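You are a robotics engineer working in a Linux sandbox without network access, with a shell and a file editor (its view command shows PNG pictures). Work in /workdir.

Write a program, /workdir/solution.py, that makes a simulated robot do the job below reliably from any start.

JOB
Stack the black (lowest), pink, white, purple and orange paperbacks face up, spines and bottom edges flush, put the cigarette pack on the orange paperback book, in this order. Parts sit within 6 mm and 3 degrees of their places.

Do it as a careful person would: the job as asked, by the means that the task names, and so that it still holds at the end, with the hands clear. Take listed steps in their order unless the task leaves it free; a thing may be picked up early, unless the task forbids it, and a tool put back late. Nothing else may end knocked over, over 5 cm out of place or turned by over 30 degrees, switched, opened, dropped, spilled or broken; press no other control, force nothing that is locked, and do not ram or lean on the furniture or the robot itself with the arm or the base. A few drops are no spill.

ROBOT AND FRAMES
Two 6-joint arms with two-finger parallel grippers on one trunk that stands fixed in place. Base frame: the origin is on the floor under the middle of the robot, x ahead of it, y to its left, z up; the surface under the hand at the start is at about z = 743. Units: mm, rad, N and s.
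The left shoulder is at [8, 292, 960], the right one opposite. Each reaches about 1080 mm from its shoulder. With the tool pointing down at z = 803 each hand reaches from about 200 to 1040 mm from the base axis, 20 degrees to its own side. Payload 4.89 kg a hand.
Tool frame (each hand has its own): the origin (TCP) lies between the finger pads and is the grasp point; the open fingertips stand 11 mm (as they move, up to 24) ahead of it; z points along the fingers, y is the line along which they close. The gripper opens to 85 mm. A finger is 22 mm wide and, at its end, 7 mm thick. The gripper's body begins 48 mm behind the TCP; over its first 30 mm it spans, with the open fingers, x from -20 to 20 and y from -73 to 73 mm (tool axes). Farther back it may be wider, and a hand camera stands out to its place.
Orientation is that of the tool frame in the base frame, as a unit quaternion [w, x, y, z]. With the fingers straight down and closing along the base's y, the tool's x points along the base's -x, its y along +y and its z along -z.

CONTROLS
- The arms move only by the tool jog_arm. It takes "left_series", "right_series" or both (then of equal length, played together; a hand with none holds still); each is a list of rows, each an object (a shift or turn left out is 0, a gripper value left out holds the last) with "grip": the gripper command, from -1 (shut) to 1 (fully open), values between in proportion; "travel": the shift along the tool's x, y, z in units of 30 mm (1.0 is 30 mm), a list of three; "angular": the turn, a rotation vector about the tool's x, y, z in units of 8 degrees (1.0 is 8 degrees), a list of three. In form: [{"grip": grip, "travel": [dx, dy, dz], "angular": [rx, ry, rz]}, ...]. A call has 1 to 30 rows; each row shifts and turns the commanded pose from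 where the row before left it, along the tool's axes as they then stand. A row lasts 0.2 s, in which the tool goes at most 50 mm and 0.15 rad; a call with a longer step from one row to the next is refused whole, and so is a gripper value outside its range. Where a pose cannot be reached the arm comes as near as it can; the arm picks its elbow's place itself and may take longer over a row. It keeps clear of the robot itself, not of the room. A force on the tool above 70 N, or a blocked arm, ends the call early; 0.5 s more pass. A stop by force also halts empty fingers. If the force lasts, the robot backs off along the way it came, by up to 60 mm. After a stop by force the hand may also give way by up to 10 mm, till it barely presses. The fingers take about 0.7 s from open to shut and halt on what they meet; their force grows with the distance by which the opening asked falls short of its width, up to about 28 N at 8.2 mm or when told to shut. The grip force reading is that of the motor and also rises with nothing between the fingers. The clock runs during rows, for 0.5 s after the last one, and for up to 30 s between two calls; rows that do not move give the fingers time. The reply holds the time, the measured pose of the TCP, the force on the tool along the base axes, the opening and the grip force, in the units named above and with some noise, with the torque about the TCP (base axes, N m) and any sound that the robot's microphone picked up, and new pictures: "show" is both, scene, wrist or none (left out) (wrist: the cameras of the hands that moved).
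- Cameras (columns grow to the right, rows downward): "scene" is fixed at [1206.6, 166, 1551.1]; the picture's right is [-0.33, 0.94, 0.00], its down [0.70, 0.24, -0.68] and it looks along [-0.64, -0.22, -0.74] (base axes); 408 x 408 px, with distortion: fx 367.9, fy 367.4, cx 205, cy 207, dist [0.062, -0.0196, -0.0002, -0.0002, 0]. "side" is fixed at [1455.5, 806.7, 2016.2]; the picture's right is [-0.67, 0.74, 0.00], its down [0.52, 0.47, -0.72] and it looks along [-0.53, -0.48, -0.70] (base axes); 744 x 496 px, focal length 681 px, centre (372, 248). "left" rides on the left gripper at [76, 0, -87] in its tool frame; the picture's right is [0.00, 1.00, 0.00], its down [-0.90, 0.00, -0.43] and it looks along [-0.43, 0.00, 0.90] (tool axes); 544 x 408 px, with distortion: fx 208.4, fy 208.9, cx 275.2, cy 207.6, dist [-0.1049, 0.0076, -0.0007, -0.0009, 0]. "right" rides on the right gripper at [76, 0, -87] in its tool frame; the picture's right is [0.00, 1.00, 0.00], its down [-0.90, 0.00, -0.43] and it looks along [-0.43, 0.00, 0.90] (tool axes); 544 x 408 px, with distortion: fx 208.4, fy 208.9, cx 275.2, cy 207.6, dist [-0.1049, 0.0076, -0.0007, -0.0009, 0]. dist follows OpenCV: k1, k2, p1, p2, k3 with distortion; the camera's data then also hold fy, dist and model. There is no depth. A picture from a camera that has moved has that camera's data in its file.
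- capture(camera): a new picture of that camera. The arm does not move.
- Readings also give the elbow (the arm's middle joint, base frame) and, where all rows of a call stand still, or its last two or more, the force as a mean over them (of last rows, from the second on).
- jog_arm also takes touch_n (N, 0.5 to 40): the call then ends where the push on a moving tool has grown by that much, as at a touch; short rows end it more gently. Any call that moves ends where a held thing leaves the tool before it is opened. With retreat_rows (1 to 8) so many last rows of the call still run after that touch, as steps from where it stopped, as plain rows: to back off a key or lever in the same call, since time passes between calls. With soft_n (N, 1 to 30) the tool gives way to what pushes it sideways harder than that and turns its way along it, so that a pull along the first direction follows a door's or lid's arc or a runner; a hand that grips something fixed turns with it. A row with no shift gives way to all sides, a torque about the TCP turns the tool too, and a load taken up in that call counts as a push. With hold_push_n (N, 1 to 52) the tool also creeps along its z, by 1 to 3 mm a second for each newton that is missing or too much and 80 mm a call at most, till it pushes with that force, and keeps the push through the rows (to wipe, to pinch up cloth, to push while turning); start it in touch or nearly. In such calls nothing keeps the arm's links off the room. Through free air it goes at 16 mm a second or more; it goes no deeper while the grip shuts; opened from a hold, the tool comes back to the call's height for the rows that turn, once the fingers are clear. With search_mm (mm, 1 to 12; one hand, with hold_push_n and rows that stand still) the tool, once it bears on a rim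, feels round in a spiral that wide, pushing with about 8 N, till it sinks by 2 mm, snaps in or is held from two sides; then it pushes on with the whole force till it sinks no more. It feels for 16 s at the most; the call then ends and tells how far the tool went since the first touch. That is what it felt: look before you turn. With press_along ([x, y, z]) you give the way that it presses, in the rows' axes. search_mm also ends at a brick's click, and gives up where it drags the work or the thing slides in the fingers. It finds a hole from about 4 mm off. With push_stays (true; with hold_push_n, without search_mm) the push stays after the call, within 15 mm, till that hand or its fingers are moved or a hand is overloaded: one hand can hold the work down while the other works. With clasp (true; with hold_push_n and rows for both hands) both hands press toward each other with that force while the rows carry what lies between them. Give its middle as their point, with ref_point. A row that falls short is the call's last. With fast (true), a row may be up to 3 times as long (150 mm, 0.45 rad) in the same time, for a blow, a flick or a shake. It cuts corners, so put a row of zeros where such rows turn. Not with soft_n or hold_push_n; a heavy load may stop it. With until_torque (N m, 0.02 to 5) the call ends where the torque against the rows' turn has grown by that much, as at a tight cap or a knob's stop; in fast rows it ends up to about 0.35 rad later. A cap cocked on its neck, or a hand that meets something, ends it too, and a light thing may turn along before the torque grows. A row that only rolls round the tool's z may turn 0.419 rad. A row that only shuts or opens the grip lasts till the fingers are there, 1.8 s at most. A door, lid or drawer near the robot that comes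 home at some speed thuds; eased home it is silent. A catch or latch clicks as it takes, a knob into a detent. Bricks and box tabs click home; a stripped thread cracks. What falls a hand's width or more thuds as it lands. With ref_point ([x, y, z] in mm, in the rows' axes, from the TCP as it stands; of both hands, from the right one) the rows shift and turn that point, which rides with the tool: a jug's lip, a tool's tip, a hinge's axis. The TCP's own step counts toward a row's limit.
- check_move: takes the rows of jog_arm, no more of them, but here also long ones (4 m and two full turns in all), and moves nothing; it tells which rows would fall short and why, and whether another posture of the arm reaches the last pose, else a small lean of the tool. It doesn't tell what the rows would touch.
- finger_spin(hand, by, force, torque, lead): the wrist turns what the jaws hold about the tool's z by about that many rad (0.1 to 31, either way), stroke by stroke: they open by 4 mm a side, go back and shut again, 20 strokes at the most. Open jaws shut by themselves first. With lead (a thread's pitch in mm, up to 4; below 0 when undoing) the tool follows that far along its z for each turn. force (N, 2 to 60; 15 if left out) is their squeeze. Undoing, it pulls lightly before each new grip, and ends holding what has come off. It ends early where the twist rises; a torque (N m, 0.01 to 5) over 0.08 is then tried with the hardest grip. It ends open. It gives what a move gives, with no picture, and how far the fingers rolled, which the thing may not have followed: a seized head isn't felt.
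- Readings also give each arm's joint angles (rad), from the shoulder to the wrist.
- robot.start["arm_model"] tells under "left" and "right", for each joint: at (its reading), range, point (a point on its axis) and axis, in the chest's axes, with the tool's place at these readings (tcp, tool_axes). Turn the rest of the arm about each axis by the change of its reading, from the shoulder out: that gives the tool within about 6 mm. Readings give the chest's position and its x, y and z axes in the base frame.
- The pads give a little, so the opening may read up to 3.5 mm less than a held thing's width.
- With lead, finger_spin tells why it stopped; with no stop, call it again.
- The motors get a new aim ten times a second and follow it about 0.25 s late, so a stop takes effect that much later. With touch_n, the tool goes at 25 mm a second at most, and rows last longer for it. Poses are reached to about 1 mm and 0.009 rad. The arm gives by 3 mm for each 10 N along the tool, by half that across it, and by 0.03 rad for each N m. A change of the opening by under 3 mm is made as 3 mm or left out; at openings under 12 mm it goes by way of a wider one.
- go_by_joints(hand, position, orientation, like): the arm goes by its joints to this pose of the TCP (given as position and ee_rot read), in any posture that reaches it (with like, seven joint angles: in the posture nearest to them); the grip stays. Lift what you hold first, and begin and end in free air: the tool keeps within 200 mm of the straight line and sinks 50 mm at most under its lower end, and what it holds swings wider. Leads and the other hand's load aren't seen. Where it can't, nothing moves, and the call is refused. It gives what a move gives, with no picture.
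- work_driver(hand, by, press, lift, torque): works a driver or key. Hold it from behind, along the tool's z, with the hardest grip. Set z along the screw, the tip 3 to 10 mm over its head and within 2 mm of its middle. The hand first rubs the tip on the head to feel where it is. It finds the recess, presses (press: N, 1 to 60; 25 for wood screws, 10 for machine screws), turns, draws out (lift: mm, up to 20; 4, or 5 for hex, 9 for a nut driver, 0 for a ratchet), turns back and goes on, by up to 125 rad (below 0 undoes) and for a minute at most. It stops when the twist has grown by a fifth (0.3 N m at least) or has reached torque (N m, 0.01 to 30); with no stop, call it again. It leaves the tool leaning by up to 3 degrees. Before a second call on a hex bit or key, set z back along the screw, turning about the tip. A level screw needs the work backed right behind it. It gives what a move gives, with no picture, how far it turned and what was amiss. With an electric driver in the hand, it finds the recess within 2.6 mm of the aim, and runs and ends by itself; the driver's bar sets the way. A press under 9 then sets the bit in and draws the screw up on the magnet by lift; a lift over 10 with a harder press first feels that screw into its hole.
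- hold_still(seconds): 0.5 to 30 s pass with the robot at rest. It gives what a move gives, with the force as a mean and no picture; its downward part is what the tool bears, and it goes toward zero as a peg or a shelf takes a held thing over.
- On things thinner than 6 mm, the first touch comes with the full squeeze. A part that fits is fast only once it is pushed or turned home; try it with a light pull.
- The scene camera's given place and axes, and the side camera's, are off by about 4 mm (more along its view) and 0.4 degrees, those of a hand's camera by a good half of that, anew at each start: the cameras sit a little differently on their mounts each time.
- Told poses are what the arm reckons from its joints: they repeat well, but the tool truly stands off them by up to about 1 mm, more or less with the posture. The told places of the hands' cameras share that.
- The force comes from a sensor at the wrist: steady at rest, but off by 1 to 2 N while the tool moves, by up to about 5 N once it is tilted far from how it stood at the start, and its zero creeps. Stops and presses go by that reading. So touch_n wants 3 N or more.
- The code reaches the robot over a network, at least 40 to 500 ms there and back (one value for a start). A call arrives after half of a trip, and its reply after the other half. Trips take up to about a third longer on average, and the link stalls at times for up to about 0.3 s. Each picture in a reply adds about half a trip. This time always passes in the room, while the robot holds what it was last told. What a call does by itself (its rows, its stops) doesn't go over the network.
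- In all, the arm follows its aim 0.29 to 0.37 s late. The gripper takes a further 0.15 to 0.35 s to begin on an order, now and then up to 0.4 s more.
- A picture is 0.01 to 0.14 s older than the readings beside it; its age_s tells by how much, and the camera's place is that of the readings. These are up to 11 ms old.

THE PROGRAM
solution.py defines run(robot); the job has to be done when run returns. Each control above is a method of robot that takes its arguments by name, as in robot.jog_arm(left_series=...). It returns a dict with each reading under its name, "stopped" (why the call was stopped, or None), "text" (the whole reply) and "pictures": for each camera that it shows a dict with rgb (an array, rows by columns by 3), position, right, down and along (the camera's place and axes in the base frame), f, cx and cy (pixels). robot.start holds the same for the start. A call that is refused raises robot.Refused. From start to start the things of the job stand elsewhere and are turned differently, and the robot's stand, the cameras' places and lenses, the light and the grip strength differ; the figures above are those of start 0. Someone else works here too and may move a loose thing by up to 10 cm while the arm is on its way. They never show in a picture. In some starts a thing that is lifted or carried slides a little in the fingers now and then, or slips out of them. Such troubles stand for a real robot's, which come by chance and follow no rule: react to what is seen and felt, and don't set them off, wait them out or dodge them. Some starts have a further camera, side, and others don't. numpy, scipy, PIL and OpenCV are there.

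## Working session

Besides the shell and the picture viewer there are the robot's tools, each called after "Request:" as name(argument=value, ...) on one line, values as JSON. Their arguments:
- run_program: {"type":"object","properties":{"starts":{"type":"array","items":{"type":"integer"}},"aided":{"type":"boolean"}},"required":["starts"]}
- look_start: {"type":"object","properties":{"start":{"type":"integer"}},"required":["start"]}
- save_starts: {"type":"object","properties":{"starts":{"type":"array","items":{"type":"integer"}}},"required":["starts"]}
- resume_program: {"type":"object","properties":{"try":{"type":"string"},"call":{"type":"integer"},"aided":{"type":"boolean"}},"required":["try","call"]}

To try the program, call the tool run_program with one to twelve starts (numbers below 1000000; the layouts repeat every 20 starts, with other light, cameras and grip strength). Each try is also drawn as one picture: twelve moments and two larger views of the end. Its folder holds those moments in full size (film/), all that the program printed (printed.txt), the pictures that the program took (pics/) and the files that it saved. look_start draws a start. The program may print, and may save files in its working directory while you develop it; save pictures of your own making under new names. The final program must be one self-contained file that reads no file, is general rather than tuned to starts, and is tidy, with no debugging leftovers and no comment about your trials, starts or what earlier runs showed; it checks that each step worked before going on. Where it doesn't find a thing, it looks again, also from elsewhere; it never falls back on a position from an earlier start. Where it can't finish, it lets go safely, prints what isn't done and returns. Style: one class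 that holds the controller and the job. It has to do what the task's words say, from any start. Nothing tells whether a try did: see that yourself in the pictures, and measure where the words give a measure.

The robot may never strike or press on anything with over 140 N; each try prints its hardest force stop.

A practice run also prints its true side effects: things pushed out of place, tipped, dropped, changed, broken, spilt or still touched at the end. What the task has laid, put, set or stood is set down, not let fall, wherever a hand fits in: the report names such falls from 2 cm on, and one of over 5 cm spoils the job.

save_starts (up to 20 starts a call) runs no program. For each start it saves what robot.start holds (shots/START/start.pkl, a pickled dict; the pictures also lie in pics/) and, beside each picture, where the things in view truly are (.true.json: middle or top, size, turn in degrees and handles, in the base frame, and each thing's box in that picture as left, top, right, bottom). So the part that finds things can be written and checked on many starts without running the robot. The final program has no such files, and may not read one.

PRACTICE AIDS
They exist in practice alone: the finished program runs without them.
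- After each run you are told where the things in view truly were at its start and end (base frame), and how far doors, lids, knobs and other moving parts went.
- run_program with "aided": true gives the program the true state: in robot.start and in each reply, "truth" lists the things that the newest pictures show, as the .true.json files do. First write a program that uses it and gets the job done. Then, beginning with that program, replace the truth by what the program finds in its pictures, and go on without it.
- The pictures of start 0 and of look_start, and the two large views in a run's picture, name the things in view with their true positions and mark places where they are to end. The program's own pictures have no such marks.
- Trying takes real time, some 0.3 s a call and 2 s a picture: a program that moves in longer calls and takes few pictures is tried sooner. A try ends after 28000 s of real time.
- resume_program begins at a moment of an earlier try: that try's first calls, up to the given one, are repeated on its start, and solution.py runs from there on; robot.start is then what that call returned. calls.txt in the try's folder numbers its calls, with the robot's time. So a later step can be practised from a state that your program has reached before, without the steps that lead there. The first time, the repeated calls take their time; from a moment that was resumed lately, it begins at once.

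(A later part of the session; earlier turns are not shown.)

```bash
cd /workdir; awk '$1>=17 && $1<=69' runs/014_start201/log.txt | grep "pace': 7\|see True black\|PLAN" | sed 's/array//g; s/move {.pace.: 7} True//' | cut -c1-105; for s in 202 203 205 206 207 214; do awk '/PLAN/{p=/drag/; if(p) t=$0} /pace.: 7/{m=1} p&&m&&/see True/{split(t,a," "); if($5==a[6]){print a[6],a[9],a[10],a[11],"->",$6,$7,$8,$9,$10; m=0}}' runs/014_start$s/log.txt | grep -v "^pack" | sed "s/^/$s /"; done
```

```text
  17    49      see True black (579.4 -283.2 104.2) lv7.4 LEAN true (578 -283 104) z755 tilt 3 cov 1.00 [
  24    60        {'right': (([-0.1,  0.9, 10.2]), ([-2.7,  3.7, 26.7]))}
  25    62        {'right': (([-1.3, -0.2,  7.2]), ([-6.4, -0.5, 19.2]))}
  26    63        {'right': (([-1.2, -0.1,  7.6]), ([-6.4, -0.8, 19.4]))}
  27    65        {'right': (([-1.7,  0. ,  8.5]), ([-8.5, -1.5, 20.8]))}
  28    66        {'right': (([-1.8,  0.2,  8.4]), ([-8.1, -1.2, 21. ]))}
  29    68        {'right': (([-1.8,  0.3,  8.5]), ([-6.2, -0.7, 18.7]))}
  30    69        {'right': (([-2. ,  0.2,  8.8]), ([-9. , -1.5, 20.5]))}
  31    71        {'right': (([-2.6, -0. ,  8.7]), ([-9.3, -3.5, 19.4]))}
  36    74      see True black (683.5 -263.1 102.2) lv5.1 LEAN true (683 -264 102) z753 tilt 2 cov 1.00 [
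  36    74 PLAN black -> black ('drag', '', '(733.5 -253.1 102.2)') 5.3s
  40    92      see True black (684.1 -263.5 102.2) lv5.1 LEAN true (683 -264 102) z753 tilt 2 cov 0.97 [
  45   100        {'right': (([ 0.3,  0.9, 11.2]), ([-4.5,  0.5, 25.9]))}
  46   101        {'right': (([-0.5, -0. ,  8.6]), ([-7.3, -1.5, 20. ]))}
  47   103        {'right': (([-1. , -0.7,  9.1]), ([-7.1, -1.9, 20.6]))}
  48   104        {'right': (([-0.8, -0.4,  8.7]), ([-6.9, -1.6, 20.4]))}
  53   107      see True black (705.3 -259.1 101.5) lv4.9 LEAN true (705 -259 102) z753 tilt 4 cov 0.95 [
  53   107 PLAN black -> black ('drag', '', '(735.3 -249.1 101.5)') 11.8s
  57   125      see True black (705.3 -259.4 101.5) lv5.3 LEAN true (705 -259 102) z753 tilt 4 cov 1.00 [
  62   134        {'right': (([-0.1,  0.4, 11.9]), ([-7. , -1.4, 26.2]))}
  63   135        {'right': (([-1. , -0.9,  6.3]), ([-6.4, -2.7, 15.5]))}
  64   137        {'right': (([-0.2, -1. , 10. ]), ([-8.2, -2.8, 20.5]))}
  69   140      see True black (720.8 -252.6 101.4) lv0.0 true (721 -253 102) z748 tilt 0 cov 0.97 [60] d
  69   140 PLAN black -> black ('carry', 0, '(680.0 40.0 135.0)') 6.8s
202 orange '(767.2 323.9 -144.3)') -> (771.9 323.0 -144.3) lv0.0 true
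202 black '(561.7 -262.7 108.4)') -> (565.1 -266.0 109.3) lv7.5 LEAN
202 black '(435.1 -86.0 109.3)') -> (449.1 -101.1 109.7) lv0.0 true
202 orange '(661.9 213.0 -144.3)') -> (662.3 217.1 -143.6) lv0.0 true
203 black '(827.3 -85.8 90.6)') -> (792.4 -109.2 67.8) lv5.8 LEAN
203 black '(782.4 -9.2 67.8)') -> (791.0 -92.9 64.2) lv6.2 LEAN
203 black '(781.0 -12.9 64.2)') -> (791.2 -84.5 61.3) lv5.8 LEAN
203 black '(771.2 -14.5 61.3)') -> (790.8 -79.6 59.7) lv5.7 LEAN
203 black '(770.8 -9.6 59.7)') -> (790.5 -76.6 58.8) lv5.5 LEAN
203 black '(770.5 -6.6 58.8)') -> (790.6 -73.4 57.8) lv5.5 LEAN
203 black '(770.6 -13.4 57.8)') -> (790.3 -72.2 56.8) lv0.0 true
203 black '(760.3 -12.2 56.8)') -> (790.3 -71.6 56.8) lv0.0 true
203 black '(760.3 -11.6 56.8)') -> (789.9 -70.8 56.8) lv0.0 true
203 black '(759.9 -10.8 56.8)') -> (787.0 -65.4 56.8) lv0.0 true
203 black '(767.0 -15.4 56.8)') -> (781.4 -50.3 56.7) lv0.0 true
203 orange '(540.6 327.8 125.9)') -> (546.7 343.2 124.2) lv0.0 true
205 black '(771.5 -123.5 92.8)') -> (774.8 -123.1 90.2) lv6.7 LEAN
205 black '(824.8 -13.1 90.2)') -> (826.5 -19.0 89.2) lv0.0 true
205 orange '(611.3 331.2 82.9)') -> (609.0 336.9 83.0) lv0.0 true
206 black '(962.9 -157.4 91.7)') -> (921.8 -179.9 81.1) lv0.0 true
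206 black '(951.8 -149.9 81.1)') -> (943.7 -158.9 74.3) lv0.0 true
206 black '(973.7 -38.9 74.3)') -> (964.9 -75.8 74.2) lv0.0 true
206 black '(964.9 -25.8 74.2)') -> (965.4 -31.6 74.2) lv0.0 true
206 black '(855.4 48.4 74.2)') -> (881.4 29.0 73.9) lv0.0 true
206 black '(861.4 39.0 73.9)') -> (862.3 39.1 73.9) lv0.0 true
206 pink '(710.4 -168.7 141.8)') -> (709.6 -162.8 141.9) lv0.0 true
206 purple '(683.1 230.7 91.2)') -> (688.5 229.0 91.1) lv0.0 true
206 orange '(702.4 282.0 -6.0)') -> (711.9 312.9 -4.8) lv0.0 true
207 black '(866.5 -126.7 82.5)') -> (824.3 -140.3 61.9) lv2.4 LEAN
207 black '(924.3 -70.3 61.9)') -> (870.4 -105.8 58.3) lv0.0 true
214 orange '(849.0 213.0 87.3)') -> (831.1 223.2 89.3) lv0.0 true
214 black '(738.7 -228.6 100.6)') -> (696.3 -341.7 97.1) lv6.0 LEAN
214 black '(706.3 -221.7 97.1)') -> (704.6 -266.1 97.4) lv9.0 true
214 purple '(721.9 21.8 4.4)') -> (719.3 34.2 3.9) lv0.0 true
214 orange '(771.1 163.2 89.3)') -> (777.4 170.2 88.7) lv0.0 true
```

```bash
cd /workdir/dev && wc -l p_*.py && cat build.sh && cat p_head.py && cat p_vision.py
```

```text
  597 p_ctrl.py
  568 p_ctrl_v1.py
   96 p_debug.py
   69 p_head.py
  289 p_plan.py
  233 p_vision.py
 1852 total
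#!/bin/bash
cd /workdir/dev
python3 - "$1" <<'P'
import sys
head=open('p_head.py').read(); i=head.index('\n\ndef wrap')
s=head[:i]+'\n'+open('prints.txt').read()+head[i:].rstrip('\n')+'\n\n\n'+open('p_vision.py').read()+open('p_plan.py').read()+open('p_ctrl.py').read()
if sys.argv[1]=='debug': s+=open('p_debug.py').read()
open('../solution.py','w').write(s)
compile(s,'solution.py','exec'); print(len(s.split('\n')),'lines')
P
"""Stacks five paperbacks flush in a given order and lays a cigarette pack on top.

The books are wider than a gripper opens, so both hands clasp a book between their open fingers. A thing that
lies on another, or out of reach, is first slid along the table under the fingertips. All things are found by
their print, and every step is planned anew from what the cameras show.
"""
import base64
import zlib
from itertools import combinations
from types import SimpleNamespace

import cv2
import numpy as np
from scipy.optimize import least_squares
from scipy.sparse import coo_matrix
from scipy.sparse.csgraph import dijkstra
from scipy.spatial import ConvexHull
from scipy.spatial.transform import Rotation

# Lengths are in mm, angles in rad and forces in N. Levels and tip heights count from the table top.
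BOOKS = ("black", "pink", "white", "purple", "orange")
PACK = "pack"
ORDER = BOOKS + (PACK,)
SIZES = {"black": (140, 232, 20.9), "pink": (140, 219, 9.0), "white": (142, 218, 12.0),
         "purple": (120, 186, 20.0), "orange": (111, 178, 15.9), PACK: (46, 86, 21.0)}
TABLE_Z = 743.0
RIM = (312, 345)  # inner and outer radius of the round table's wooden rim
BASES = {"left": np.array([60.0, 420.0]), "right": np.array([60.0, -420.0])}
REACH = (330, 910)  # of an upright tool, from its arm's base
LEANING_REACH = 1000
TOOL_LENGTH = 242
FINGER = 22  # width of a finger
FINGER_GAP = 6  # between the fingers and a book's edge as they go down
PACK_GRASP = -4  # along the pack from its middle, which keeps the fingers off the lid
PACK_OPENING = 64
PACK_LEAD = 3  # of the pack's middle toward its lid, so that its body lies centred on the book
QUARTER = np.pi / 2
CAMERAS = ("left", "right", "scene")
WORK_DEPTH = 620  # the hands stay this near the round table's middle, clear of what else stands on the long table
HOVER = 130  # height of the fingertips on free moves
TIP_CLEARANCE = 1.2  # between clasping fingertips and what the book lies on
CLASP_LEAN = np.radians(2.5)  # outward, so that the fingertips' inner edges bear on a book's lower half
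SQUEEZE = 28
CLASP_STIFFNESS = 3.3  # N for each mm that a hand is told to go into a book's edge
PRESS_STIFFNESS = 2.2  # the same for fingertips on a cover
DRAG_LAG = 0.3  # by which a slid thing stays behind the hand, for each N that presses it
MAX_STEPS = 45
SURVEY = [  # x, y, z and heading in degrees, of the left and the right hand
    ((560, 250, 1050, 180), (560, -270, 1050, 180)),
    ((700, 130, 1000, 90), (700, -190, 1000, 270)),
    ((600, 200, 1000, 30), (600, -220, 1000, 330)),
    ((520, 330, 1000, 250), (520, -380, 1000, 110)),
    ((820, 230, 960, 150), (820, -260, 960, 210)),
]


def wrap(angle):
    return (angle + np.pi) % (2 * np.pi) - np.pi


def unit(angle):
    return np.stack([np.cos(angle), np.sin(angle)], axis=-1)


def turn_z(angle):
    c, s = np.cos(angle), np.sin(angle)
    return np.array([[c, -s, 0], [s, c, 0], [0, 0, 1]])


# ---------------------------------------------------------------- seeing
# A pose is [x, y, z, tilt about x, tilt about y, yaw] of the middle of a top face (mm, rad).
# In a thing's own frame x runs from the spine to the fore-edge and y from the foot to the head.


def axes_of(pose):
    return Rotation.from_rotvec([pose[3], pose[4], 0]).as_matrix() @ turn_z(pose[5])


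def on_face(pose, points):
    """Base-frame places of points given in the plane of a top face."""
    return pose[:3] + points @ axes_of(pose)[:, :2].T


def make_view(name, picture):
    rgb = picture["rgb"].astype(np.float32)
    return SimpleNamespace(
        name=name, rgb=rgb, grey=rgb.mean(axis=2), position=np.array(picture["position"], float),
        axes=np.array([picture[key] for key in ("right", "down", "along")], float),
        focal=np.array([picture["f"], picture.get("fy", picture["f"])]),
        centre=np.array([picture["cx"], picture["cy"]]), dist=picture.get("dist", np.zeros(5)))


def in_camera(view, mount, points):
    """Points in the camera's axes; mount is the camera's shift and turn from its told place."""
    told = (points - view.position) @ view.axes.T
    return (told - mount[:3]) @ Rotation.from_rotvec(mount[3:]).as_matrix()


def sample(view, mount, points, image):
    """The image's values at a grid of base-frame points, and which of them are in the picture."""
    local = in_camera(view, mount, points)
    depth = np.maximum(local[..., 2], 1e-3)
    a, b = local[..., 0] / depth, local[..., 1] / depth
    r2 = np.minimum(a * a + b * b, 4.5)
    k1, k2, p1, p2, k3 = view.dist
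    radial = 1 + r2 * (k1 + r2 * (k2 + r2 * k3))
    u = view.focal[0] * (a * radial + 2 * p1 * a * b + p2 * (r2 + 2 * a * a)) + view.centre[0]
    v = view.focal[1] * (b * radial + 2 * p2 * a * b + p1 * (r2 + 2 * b * b)) + view.centre[1]
    inside = (r2 < 4.5) & (u > 1) & (v > 1) & (u < image.shape[1] - 2) & (v < image.shape[0] - 2)
    u, v = (np.clip(w, -5, 2000).astype(np.float32) for w in (u, v))
    return cv2.remap(image, u, v, cv2.INTER_CUBIC, borderMode=cv2.BORDER_REPLICATE), inside


def face_grid(width, length, cell):
    """Cell middles over a face, laid out like a picture of it with the head at the top."""
    columns, rows = round(width / cell), round(length / cell)
    return np.dstack(np.meshgrid((np.arange(columns) - (columns - 1) / 2) * cell,
                                 ((rows - 1) / 2 - np.arange(rows)) * cell))


def blur(image, sigma):
    return cv2.GaussianBlur(image, (0, 0), sigma)


def contrast(image, floor):
    """Fine detail at an even strength, whatever the light, shade or glare."""
    detail = blur(image, 0.8) - blur(image, 3.0)
    return detail / np.sqrt(blur(detail * detail, 4.0) + floor ** 2)


def make_model(name):
    """A thing's print, prepared as turned stencils for searching and as patches for measuring."""
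    width, length, _ = SIZES[name]
    ink = np.frombuffer(zlib.decompress(base64.b64decode(PRINTS[name])), np.uint8)
    ink = ink.reshape((length + 1) // 2, (width + 1) // 2).astype(np.float32)
    fine = cv2.resize(ink, (width, length), interpolation=cv2.INTER_CUBIC)
    reach, stride = (9, 8) if name == PACK else (13, 13)
    grid, patches = face_grid(width, length, 1), []
    for row in range(reach + 2, length - reach - 2, stride):
        for column in range(reach + 2, width - reach - 2, stride):
            patch = fine[row - reach:row + reach + 1, column - reach:column + reach + 1]
            slopes = np.array(np.gradient(blur(patch, 1.0)))[:, 3:-3, 3:-3].reshape(2, -1)
            weak, strong = np.linalg.eigvalsh(slopes @ slopes.T / slopes.shape[1])
            if weak > 0.008 and weak > 0.08 * strong:
                patches.append((row - reach, column - reach, patch, grid[row, column]))
    cell = 2.0 if name == PACK else 2.5
    coarse = contrast(cv2.resize(fine, None, fx=1 / cell, fy=1 / cell, interpolation=cv2.INTER_AREA), 0.25)
    side = int(np.hypot(*coarse.shape)) // 2 * 2 + 1
    middle, stencils = (np.array(coarse.shape[::-1]) - 1) / 2, []
    for degrees in range(0, 360, 8 if name == PACK else 4):
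        warp = cv2.getRotationMatrix2D(tuple(middle), degrees, 1.0)
        warp[:, 2] += side // 2 - middle
        stencils.append((np.radians(degrees), cv2.warpAffine(coarse, warp, (side, side)) / np.sum(coarse ** 2)))
    return SimpleNamespace(width=width, length=length, patches=patches, cell=cell, coarse=coarse, stencils=stencils)


def search(model, view, mount, height, count=3):
    """The level poses at a height whose print is most like the picture."""
    middle = view.position + view.axes[2] * (height - view.position[2]) / view.axes[2, 2]
    span = min(4.0 * (view.position[2] - height), 1100)
    grid = face_grid(span, span, model.cell) + middle[:2]
    plan, inside = sample(view, mount, np.dstack([grid, np.full(grid.shape[:2], height)]), view.grey)
    pad = len(model.stencils[0][1]) // 2
    plan = np.pad(contrast(plan, 2.0) * inside, pad)
    best, yaws = np.full(grid.shape[:2], -1.0), np.zeros(grid.shape[:2])
    for yaw, stencil in model.stencils:
        score = cv2.matchTemplate(plan, stencil, cv2.TM_CCORR)
        yaws[score > best] = yaw
        best = np.maximum(best, score)
    poses = []
    for _ in range(count):
        at = np.unravel_index(np.argmax(best), best.shape)
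        poses.append(np.array([*grid[at], height, 0, 0, yaws[at]]))
        best[np.linalg.norm(grid - grid[at], axis=2) < 15] = -1
    return poses


def nudge(model, view, mount, pose, radius=30):
    """The pose slid in its own plane to where the whole print is most like the picture."""
    cells, (rows, columns) = round(radius / model.cell), model.coarse.shape
    grid = face_grid((columns + 2 * cells) * model.cell, (rows + 2 * cells) * model.cell, model.cell)
    flat, inside = sample(view, mount, on_face(pose, grid), view.grey)
    score = cv2.matchTemplate(contrast(flat, 2.0) * inside, model.coarse, cv2.TM_CCORR)
    row, column = np.unravel_index(np.argmax(score), score.shape)
    return np.array([*on_face(pose, np.array([column - cells, cells - row]) * model.cell), *pose[3:]])


def match(model, view, mount, pose, radius):
    """Finds the print's patches near a pose; each row is a patch's x and y and its ray in the camera."""
    grid = face_grid(model.width + 2 * radius, model.length + 2 * radius, 1)
    flat, inside = sample(view, mount, on_face(pose, grid), view.grey)
    flat -= blur(flat, 12)
    marks = []
    for row, column, patch, point in model.patches:
        size = len(patch) + 2 * radius
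        window = np.s_[row:row + size, column:column + size]
        if inside[window].mean() < 0.9:
            continue
        score = cv2.matchTemplate(flat[window], patch, cv2.TM_CCOEFF_NORMED)
        i, j = np.unravel_index(np.argmax(score), score.shape)
        if score[i, j] > 0.62 and 0 < i < 2 * radius and 0 < j < 2 * radius:
            down, right = (0.5 * (s[0] - s[2]) / min(s[0] - 2 * s[1] + s[2], -1e-6)
                           for s in (score[i - 1:i + 2, j], score[i, j - 1:j + 2]))
            marks.append([*point, point[0] + j + right - radius, point[1] - (i + down - radius)])
    marks = np.reshape(marks, (-1, 4))
    rays = in_camera(view, mount, on_face(pose, marks[:, 2:]))
    return np.hstack([marks[:, :2], rays[:, :2] / rays[:, 2:]])


def misfit(view, mount, pose, marks):
    """How many pixels the marks lie from where a pose would put them."""
    local = in_camera(view, mount, on_face(pose, marks[:, :2]))
    return (local[:, :2] / local[:, 2:] - marks[:, 2:]) * view.focal[0]


def fit(pose, sightings, slack):
    """The pose that best explains (view, mount, marks) sightings; slack is how freely it may rise and tilt."""
    def residuals(change):
        errors = [misfit(view, mount, pose + change, marks).ravel() for view, mount, marks in sightings]
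        return np.concatenate(errors + [change[2:5] / [5.0, 0.05, 0.05] * 0.3 / slack])

    scale = [1, 1, 1, 0.01, 0.01, 0.01]
    rough = least_squares(residuals, np.zeros(6), x_scale=scale, loss="soft_l1", f_scale=0.5, max_nfev=8)
    return pose + least_squares(residuals, rough.x, x_scale=scale, loss="cauchy", f_scale=0.5, max_nfev=8).x


def track(model, cameras, pose):
    """Refines a rough pose in (view, mount) cameras; gives it with the sightings that agree with it."""
    sightings = []
    for radius in (8, 4, 3):
        sightings = [(view, mount, match(model, view, mount, pose, radius)) for view, mount in cameras]
        sightings = [sighting for sighting in sightings if len(sighting[2]) >= 2]
        if sum(len(marks) for _, _, marks in sightings) < 5:
            return pose, []
        pose = fit(pose, sightings, 1.0)
    agreed = [(view, mount, marks[np.linalg.norm(misfit(view, mount, pose, marks), axis=1) < 1.0])
              for view, mount, marks in sightings]
    return pose, [sighting for sighting in agreed if len(sighting[2]) >= 2]


def coverage(model, sightings):
    """The share of a print's patches that the sightings hold."""
    return len({tuple(point) for _, _, marks in sightings for point in marks[:, :2]}) / len(model.patches)


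def discover(model, cameras, heights):
    """Searches the cameras' pictures for a print; gives its pose and sightings as track does."""
    for height in heights:
        for camera in cameras:
            tries = [track(model, [camera], pose) for pose in search(model, *camera, height)]
            pose, sightings = max(tries, key=lambda found: coverage(model, found[1]))
            if coverage(model, sightings) > 0.45:
                return track(model, cameras, pose)
    return None, []


def calibrate(things):
    """Each camera's mount, such that all (pose, lies flat, sightings) agree from whichever side they were seen.

    Gives the mounts and the things' poses.
    """
    def unpack(values):
        rows = values.reshape(-1, 6)
        return dict(zip(CAMERAS, rows)), rows[len(CAMERAS):]

    def residuals(values):
        mounts, changes = unpack(values)
        errors = [mounts[name] / np.repeat([5.0, 0.009] if name in BASES else [12.0, 0.016], 3) for name in CAMERAS]
        for (pose, flat, sightings), change in zip(things, changes):
            errors.append(change[2:5] / ([0.6, 0.002, 0.002] if flat else [20, 0.2, 0.2]))
            errors += [misfit(view, mounts[view.name], pose + change, marks).ravel() for view, _, marks in sightings]
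        return np.concatenate(errors)

    scale = np.tile(np.repeat([1, 0.004], 3), len(CAMERAS) + len(things))
    values = 0 * scale
    for loss, spread in (("soft_l1", 2.0), ("cauchy", 0.7)):
        values = least_squares(residuals, values, x_scale=scale, loss=loss, f_scale=spread, max_nfev=8).x
    mounts, changes = unpack(values)
    return mounts, [pose + change for (pose, _, _), change in zip(things, changes)]


def sightings_apart(model, cameras, pose):
    """The good sightings of a print near a pose, found in each camera alone, since the cameras may yet disagree."""
    found = [track(model, [camera], nudge(model, *camera, pose)) for camera in cameras]
    return [sightings[0] for seen, sightings in found if coverage(model, sightings) > 0.45
            and abs(wrap(seen[5] - pose[5])) < 0.07 and np.linalg.norm(seen[:3] - pose[:3]) < 35]


def find_table(cameras):
    """The middle of the round table, by its reddish rim; None if it is not seen."""
    cell = 4.0
    grid = face_grid(1500, 1700, cell) + [700, 0]
    redness = np.zeros(grid.shape[:2], np.float32)
    for view, mount in cameras:
        rgb, inside = sample(view, mount, np.dstack([grid, np.full(grid.shape[:2], TABLE_Z)]), view.rgb)
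        redness += np.clip((rgb[..., 0] - rgb[..., 1]) / (abs(rgb.sum(axis=2)) + 30), 0, 0.15) * inside
    radius = np.linalg.norm(face_grid(2 * RIM[1] + 74, 2 * RIM[1] + 74, cell), axis=2)
    rim = (radius > RIM[0] + 3) & (radius < RIM[1] - 3)
    beside = (abs(radius - RIM[0] + 15) < 12) | (abs(radius - RIM[1] - 15) < 12)
    score = cv2.filter2D(redness, -1, rim / rim.sum() - beside / beside.sum(), borderType=cv2.BORDER_CONSTANT)
    at = np.unravel_index(np.argmax(score), score.shape)
    return grid[at] if score[at] > 2 * score[np.linalg.norm(grid - grid[at], axis=2) > 50].max() else None
```

```bash
cd /workdir/dev && cat p_plan.py
```

```text
# ---------------------------------------------------------------- planning
# A spot is [x, y, yaw] and a box is a spot with two half sizes; both may come as arrays of many.
# A layout maps names to things (spot, level, top, leaning, fixed). A cost of 1 is about one handling.


def shifted(spots, along, across=0.0):
    """Spots moved along their own x and y."""
    yaw = spots[..., 2]
    return np.concatenate([spots[..., :2] + along * unit(yaw) + across * unit(yaw + QUARTER), spots[..., 2:3]], -1)


def boxes(spots, half_x, half_y):
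    return np.concatenate([spots, np.broadcast_to([half_x, half_y], spots.shape[:-1] + (2,))], -1)


def outline(name, spots, margin=0.0):
    return boxes(spots, SIZES[name][0] / 2 + margin, SIZES[name][1] / 2 + margin)


def corners(name, spots):
    width, length, _ = SIZES[name]
    return np.stack([shifted(spots, i * width / 2, j * length / 2)[..., :2] for i in (-1, 1) for j in (-1, 1)])


def gap(first, second):
    """How far boxes lie apart; negative where they overlap."""
    (x1, y1, yaw1, a1, b1), (x2, y2, yaw2, a2, b2) = (np.moveaxis(box, -1, 0).astype(np.float32) for box in (first, second))
    c1, s1, c2, s2, dx, dy = np.cos(yaw1), np.sin(yaw1), np.cos(yaw2), np.sin(yaw2), x2 - x1, y2 - y1
    c, s = abs(c1 * c2 + s1 * s2), abs(c1 * s2 - s1 * c2)
    return np.maximum(
        np.maximum(abs(dx * c1 + dy * s1) - a1 - a2 * c - b2 * s, abs(dy * c1 - dx * s1) - b1 - a2 * s - b2 * c),
        np.maximum(abs(dx * c2 + dy * s2) - a2 - a1 * c - b1 * s, abs(dy * c2 - dx * s2) - b2 - a1 * s - b1 * c))


def room(box, others, height=0.0):
    """The gap between boxes and the nearest of the things that rise above a height."""
    least = np.full(box.shape[:-1], 1e3)
    for thing in others.values():
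        if thing.top > height:
            least = np.minimum(least, gap(box, thing.box))
    return least


def without(layout, *names):
    return {name: thing for name, thing in layout.items() if name not in names}


def depth_inside(area, points):
    """How far points lie inside a convex area that is given by its half planes."""
    return -np.max(points @ area[:, :2].T + area[:, 2], axis=-1)


def work_area(table, layout):
    """The round table and, as far as books lie on it, the long table that adjoins it, as half planes."""
    points = [table + RIM[1] * unit(np.radians(np.arange(0, 360, 10)))]
    for name, thing in layout.items():
        if np.linalg.norm(thing.spot[:2] - table) > RIM[1]:
            points += [corners(name, thing.spot), [[table[0] + RIM[1], 0.75 * thing.spot[1] + 0.25 * table[1]]]]
    return ConvexHull(np.vstack(points)).equations


def strain(margin, ample):
    """The cost of a small margin; infinite where none is left."""
    return np.where(margin < 0, np.inf, 0.4 * np.clip(1 - margin / ample, 0, 1) ** 2)


def flush(name, spots, below=BOOKS[0]):
    """Where a thing belongs in a stack, given the spot of a book in that stack."""
    book = BOOKS[-1] if name == PACK else name
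    goal = shifted(spots, (SIZES[book][0] - SIZES[below][0]) / 2, (SIZES[book][1] - SIZES[below][1]) / 2)
    return shifted(goal, 0, PACK_LEAD) if name == PACK else goal


def stack_level(name):
    return sum(SIZES[book][2] for book in BOOKS[:ORDER.index(name)])


def reach_costs(hand, points):
    distance = np.linalg.norm(points[..., :2] - BASES[hand], axis=-1)
    return strain(np.minimum(distance - REACH[0], REACH[1] - distance), 60)


def clasp_costs(name, spots, level, others):
    """The cost of clasping a book at spots, for each of the four sides that the left hand may take."""
    costs = []
    for side in range(4):
        half, heading = SIZES[name][side % 2] / 2, spots[..., 2] + side * QUARTER
        limit = 80 if side % 2 else 74 - 0.09 * abs(spots[..., 1])  # degrees askew at which the arms near each other
        cost = strain(limit - np.degrees(abs(wrap(heading - QUARTER))), 50)
        for hand, outward in (("left", 0), ("right", np.pi)):
            frame = spots + [0, 0, side * QUARTER + outward]
            middle = shifted(frame, half + (FINGER + FINGER_GAP) / 2)
            free = np.minimum(room(boxes(middle, 26, 76), others, level + 30),
                              room(boxes(shifted(frame, half + 90), 25, 30), others, level + 75))
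            for across in (-49, 49):
                finger = boxes(shifted(middle, 0, across), (FINGER + FINGER_GAP) / 2, 8)
                free = np.minimum(free, room(finger, others, level + 0.2))
            cost = cost + reach_costs(hand, shifted(frame, half + 24)) + strain(free - 4, 15)
        costs.append(cost)
    return np.stack(costs, -1)


def pinch_costs(spots, level, others):
    """The cost of pinching the pack at spots, for each hand."""
    middle = shifted(spots, 0, PACK_GRASP)
    free = np.minimum(room(boxes(middle, PACK_OPENING / 2 + 14, FINGER / 2), others, level + 0.2),
                      room(boxes(middle, 76, 26), others, level + 30))
    return np.stack([reach_costs(hand, middle) + strain(free - 4, 15) for hand in BASES], -1)


def free_spots(name, others, area):
    """A grid of spots where a book fits on the table and both hands may get at it."""
    grid = np.meshgrid(np.arange(380, 840, 20), np.arange(-400, 401, 20), np.radians(np.arange(0, 360, 15)))
    spots = np.stack(grid, -1).reshape(-1, 3)
    spots = spots[depth_inside(area, spots[:, :2]) > 90]
    return spots[room(outline(name, spots), others) > 10]


def drag_field(name, layout, area):
    """Where a thing can be slid: the spots, the cost to get there, and a function for the way to one of them."""
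    start, others, cell, span = layout[name].spot, without(layout, name), 10, 60
    steps = np.arange(-span, span + 1) * cell
    spots = start + np.stack(np.meshgrid(steps, steps, [0], indexing="ij"), -1).reshape(-1, 3)
    origin = len(spots) // 2
    depth = depth_inside(area, spots[:, :2])
    spare = depth - min(85, depth[origin] - 4)
    nearest = np.min([np.linalg.norm(spots[:, :2] - base, axis=1) for base in BASES.values()], axis=0)
    spare = np.minimum(spare, LEANING_REACH - nearest)
    for thing in others.values():
        gaps = gap(outline(name, spots), thing.box)
        least = gaps[origin] - 30 if gaps[origin] < -5 and not thing.fixed else min(18 if thing.fixed else 8, gaps[origin] - 1)
        spare = np.minimum(spare, gaps - least)
    allowed, toll = spare >= 0, 1 + np.clip(1 - spare / 20, 0, 1)
    allowed[origin] = True
    cells, links = np.flatnonzero(allowed[:-len(steps) - 1]), []
    for i, j in ((0, 1), (1, -1), (1, 0), (1, 1)):
        tails = cells[allowed[cells + i * len(steps) + j]]
        links.append([np.hypot(i, j) * cell * toll[tails], tails, tails + i * len(steps) + j])
    weights, tails, heads = np.hstack(links)
    graph = coo_matrix((weights, (tails.astype(int), heads.astype(int))), shape=(len(spots),) * 2)
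    lengths, parents = dijkstra(graph, directed=False, indices=origin, return_predecessors=True)
    landing = 20 if layout[name].leaning else 8
    goals = np.flatnonzero(np.isfinite(lengths) & (lengths > 25) & (room(outline(name, spots), others) > landing))

    def way_to(goal):
        """The way's spots, and the farthest of them that one straight slide reaches."""
        way = [goals[goal]]
        while way[0] != origin:
            way.insert(0, parents[way[0]])
        straight = spots[way[1]]
        for end in spots[way[2:22]]:
            line = np.rint(np.linspace(0, end[:2] - start[:2], 40) / cell).astype(int) + span
            if spare[line @ [len(steps), 1]].min() > -3:
                straight = end
        return spots[way], straight

    return spots[goals], 1 + lengths[goals] / 300, way_to


def route(name, layout, area, costs_from):
    """The cheapest way, by a slide or a carry or both, to a spot from which costs_from(spots, level) is low.

    Gives the cost, the first step (None to stay) and the boxes that the way needs free.
    """
    thing, others = layout[name], without(layout, name)
    plans = [(np.inf, None, [])]
    put_costs, put_spots = np.full(4, np.inf), np.zeros((4, 3))
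    places = free_spots(name, others, area) if name != PACK else []
    if len(places):
        costs = clasp_costs(name, places, 0, others)
        usable = np.isfinite(costs).any(axis=1)
        places, costs = places[usable], costs[usable]
    if len(places):
        carry = costs + 1.2 + np.linalg.norm(places[:, :2] - thing.spot[:2], axis=1)[:, None] / 1500
        onward = costs_from(places, 0)
        onward = np.minimum(onward, (costs + (carry + onward[:, None]).min(axis=0)).min(axis=1))
        costs = carry + onward[:, None]
        put_costs, put_spots = costs.min(axis=0), places[costs.argmin(axis=0)]
    if not thing.leaning:
        plans.append((costs_from(thing.spot[None], thing.level)[0], None, [outline(name, thing.spot, 35)]))
        if name != PACK:
            costs = clasp_costs(name, thing.spot, thing.level, others) + put_costs
            side = np.argmin(costs)
            plans.append((costs[side], ("carry", side, put_spots[side]),
                          [outline(name, spot, 35) for spot in (thing.spot, put_spots[side])]))
    if thing.leaning or thing.level == 0:
        ends, drag_costs, way_to = drag_field(name, layout, area)
        if len(ends):
            onward = clasp_costs(name, ends, 0, others) + put_costs if name != PACK else np.full((len(ends), 4), np.inf)
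            costs = np.column_stack([onward, costs_from(ends, 0)]) + drag_costs[:, None]
            end, side = np.unravel_index(np.argmin(costs), costs.shape)
            way, straight = way_to(end)
            stops = [ends[end], *put_spots[side:side + 1]]
            plans.append((costs[end, side], ("drag", straight),
                          [*outline(name, way, 5), *(outline(name, spot, 35) for spot in stops)]))
    return min(plans, key=lambda plan: plan[0])


def site_judge(layout, area):
    """A function that tells what the rest of the job would cost with the lowest book at given spots."""
    lowest, slides = BOOKS[0], {}
    rest = without(layout, lowest)
    for name in BOOKS[1:]:
        if name in rest:
            ends, costs, _ = drag_field(name, rest, area)
            costs = costs[:, None] + clasp_costs(name, ends, 0, without(rest, name))
            picks = [np.argsort(side)[:min(np.isfinite(side).sum(), 300):6] for side in costs.T]
            slides[name] = [(ends[pick], side[pick]) for pick, side in zip(picks, costs.T)]
            rest = without(rest, name)
    apart = abs(np.arange(4) - np.arange(4)[:, None])
    regrips = 1.3 * np.minimum(apart, 4 - apart)

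    def judge(spots, lying):
        others = without(layout, lowest)
        costs = strain(depth_inside(area, corners(lowest, spots)).min(axis=0), 15) + (lying and np.inf)
        costs += strain(room(outline(lowest, spots), others) - 8, 25)
        for name in ORDER[1:]:
            alive = np.isfinite(costs)
            sites, level, thing = spots[alive], stack_level(name), others.pop(name, None)
            around = {**others, lowest: SimpleNamespace(box=outline(lowest, sites), top=level)}
            if name == PACK:
                costs[alive] += np.minimum(pinch_costs(thing.spot, 0, around).min(-1), 1.5) if thing else 0.7
                continue
            take = clasp_costs(name, thing.spot, 0, around) if thing else np.full((len(sites), 4), 1.5)
            for side, (ends, slide_costs) in enumerate(slides.get(name, ())):
                stack = outline(lowest, sites)[:, None]
                free = np.minimum(gap(stack, outline(name, ends)) - 45, gap(stack, outline(name, (ends + thing.spot) / 2)) - 20)
                take[:, side] = np.minimum(take[:, side], np.min(slide_costs + strain(free, 1), axis=1, initial=np.inf))
            put = clasp_costs(name, flush(name, sites), level, others)
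            costs[alive] += (take[:, :, None] + regrips + put[:, None, :]).min(axis=(1, 2), initial=np.inf)
        return costs

    return judge


def goal_route(name, layout, area, goal):
    """The route of a thing to its place in the stack; the lowest book's is to a good site for the stack."""
    others, level = without(layout, name), stack_level(name)
    if name == BOOKS[0]:
        return route(name, layout, area, site_judge(layout, area))
    put = pinch_costs(goal, level, others) if name == PACK else clasp_costs(name, goal, level, others)

    def grips(spots, lying):
        return (pinch_costs(spots, lying, others) if name == PACK else clasp_costs(name, spots, lying, others)) + put

    cost, step, needed = route(name, layout, area, lambda spots, lying: grips(spots, lying).min(-1))
    if step is None:
        step = ("stack", np.argmin(grips(layout[name].spot, layout[name].level)), goal)
    return cost, step, needed + [outline(name, goal, 35)]


def things_on(name, layout):
    thing = layout[name]
    return [other for other, upper in without(layout, name).items()
            if upper.level > thing.level + 1 and gap(thing.box, upper.box) < -2]


def park_route(name, layout, area, needed):
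    """The route that takes a thing to the table, clear of the needed boxes."""
    def costs_from(spots, lying):
        free = np.min([gap(outline(name, spots), box) for box in needed], axis=0)
        return strain(free - 8, 20) + strain(room(outline(name, spots), without(layout, name)) - 8, 30) + (lying and np.inf)

    return route(name, layout, area, costs_from)


def next_step(name, layout, area, goal):
    """The thing to handle next and the step to take with it, so that the named thing gets to its place."""
    for upper in sorted(things_on(name, layout), key=lambda other: -layout[other].level):
        _, step, _ = park_route(upper, layout, area, [outline(name, layout[name].spot, 30)])
        if step is not None:
            return upper, step
    cost, step, _ = goal_route(name, layout, area, goal)
    best = (cost, name, step)
    loose = [other for other, thing in without(layout, name).items() if not thing.fixed]
    for blockers in [*combinations(loose[::-1], 1), *combinations(loose, 2)]:
        if np.isfinite(best[0]) and (len(blockers) > 1 or name != BOOKS[0] or step is None):
            break
        cost, _, needed = goal_route(name, without(layout, *blockers), area, goal)
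        for blocker in blockers if cost + 1 < best[0] else ():
            uppers = things_on(blocker, layout)
            mover, keep_free = (uppers[0], [outline(blocker, layout[blocker].spot, 30)]) if uppers else (blocker, needed)
            parking, first, _ = park_route(mover, layout, area, keep_free)
            total = cost + parking + 1.5 * (len(uppers) + len(blockers) - 1)
            if first is not None and total < best[0]:
                best = (total, mover, first)
    return best[1:] if np.isfinite(best[0]) else None
```

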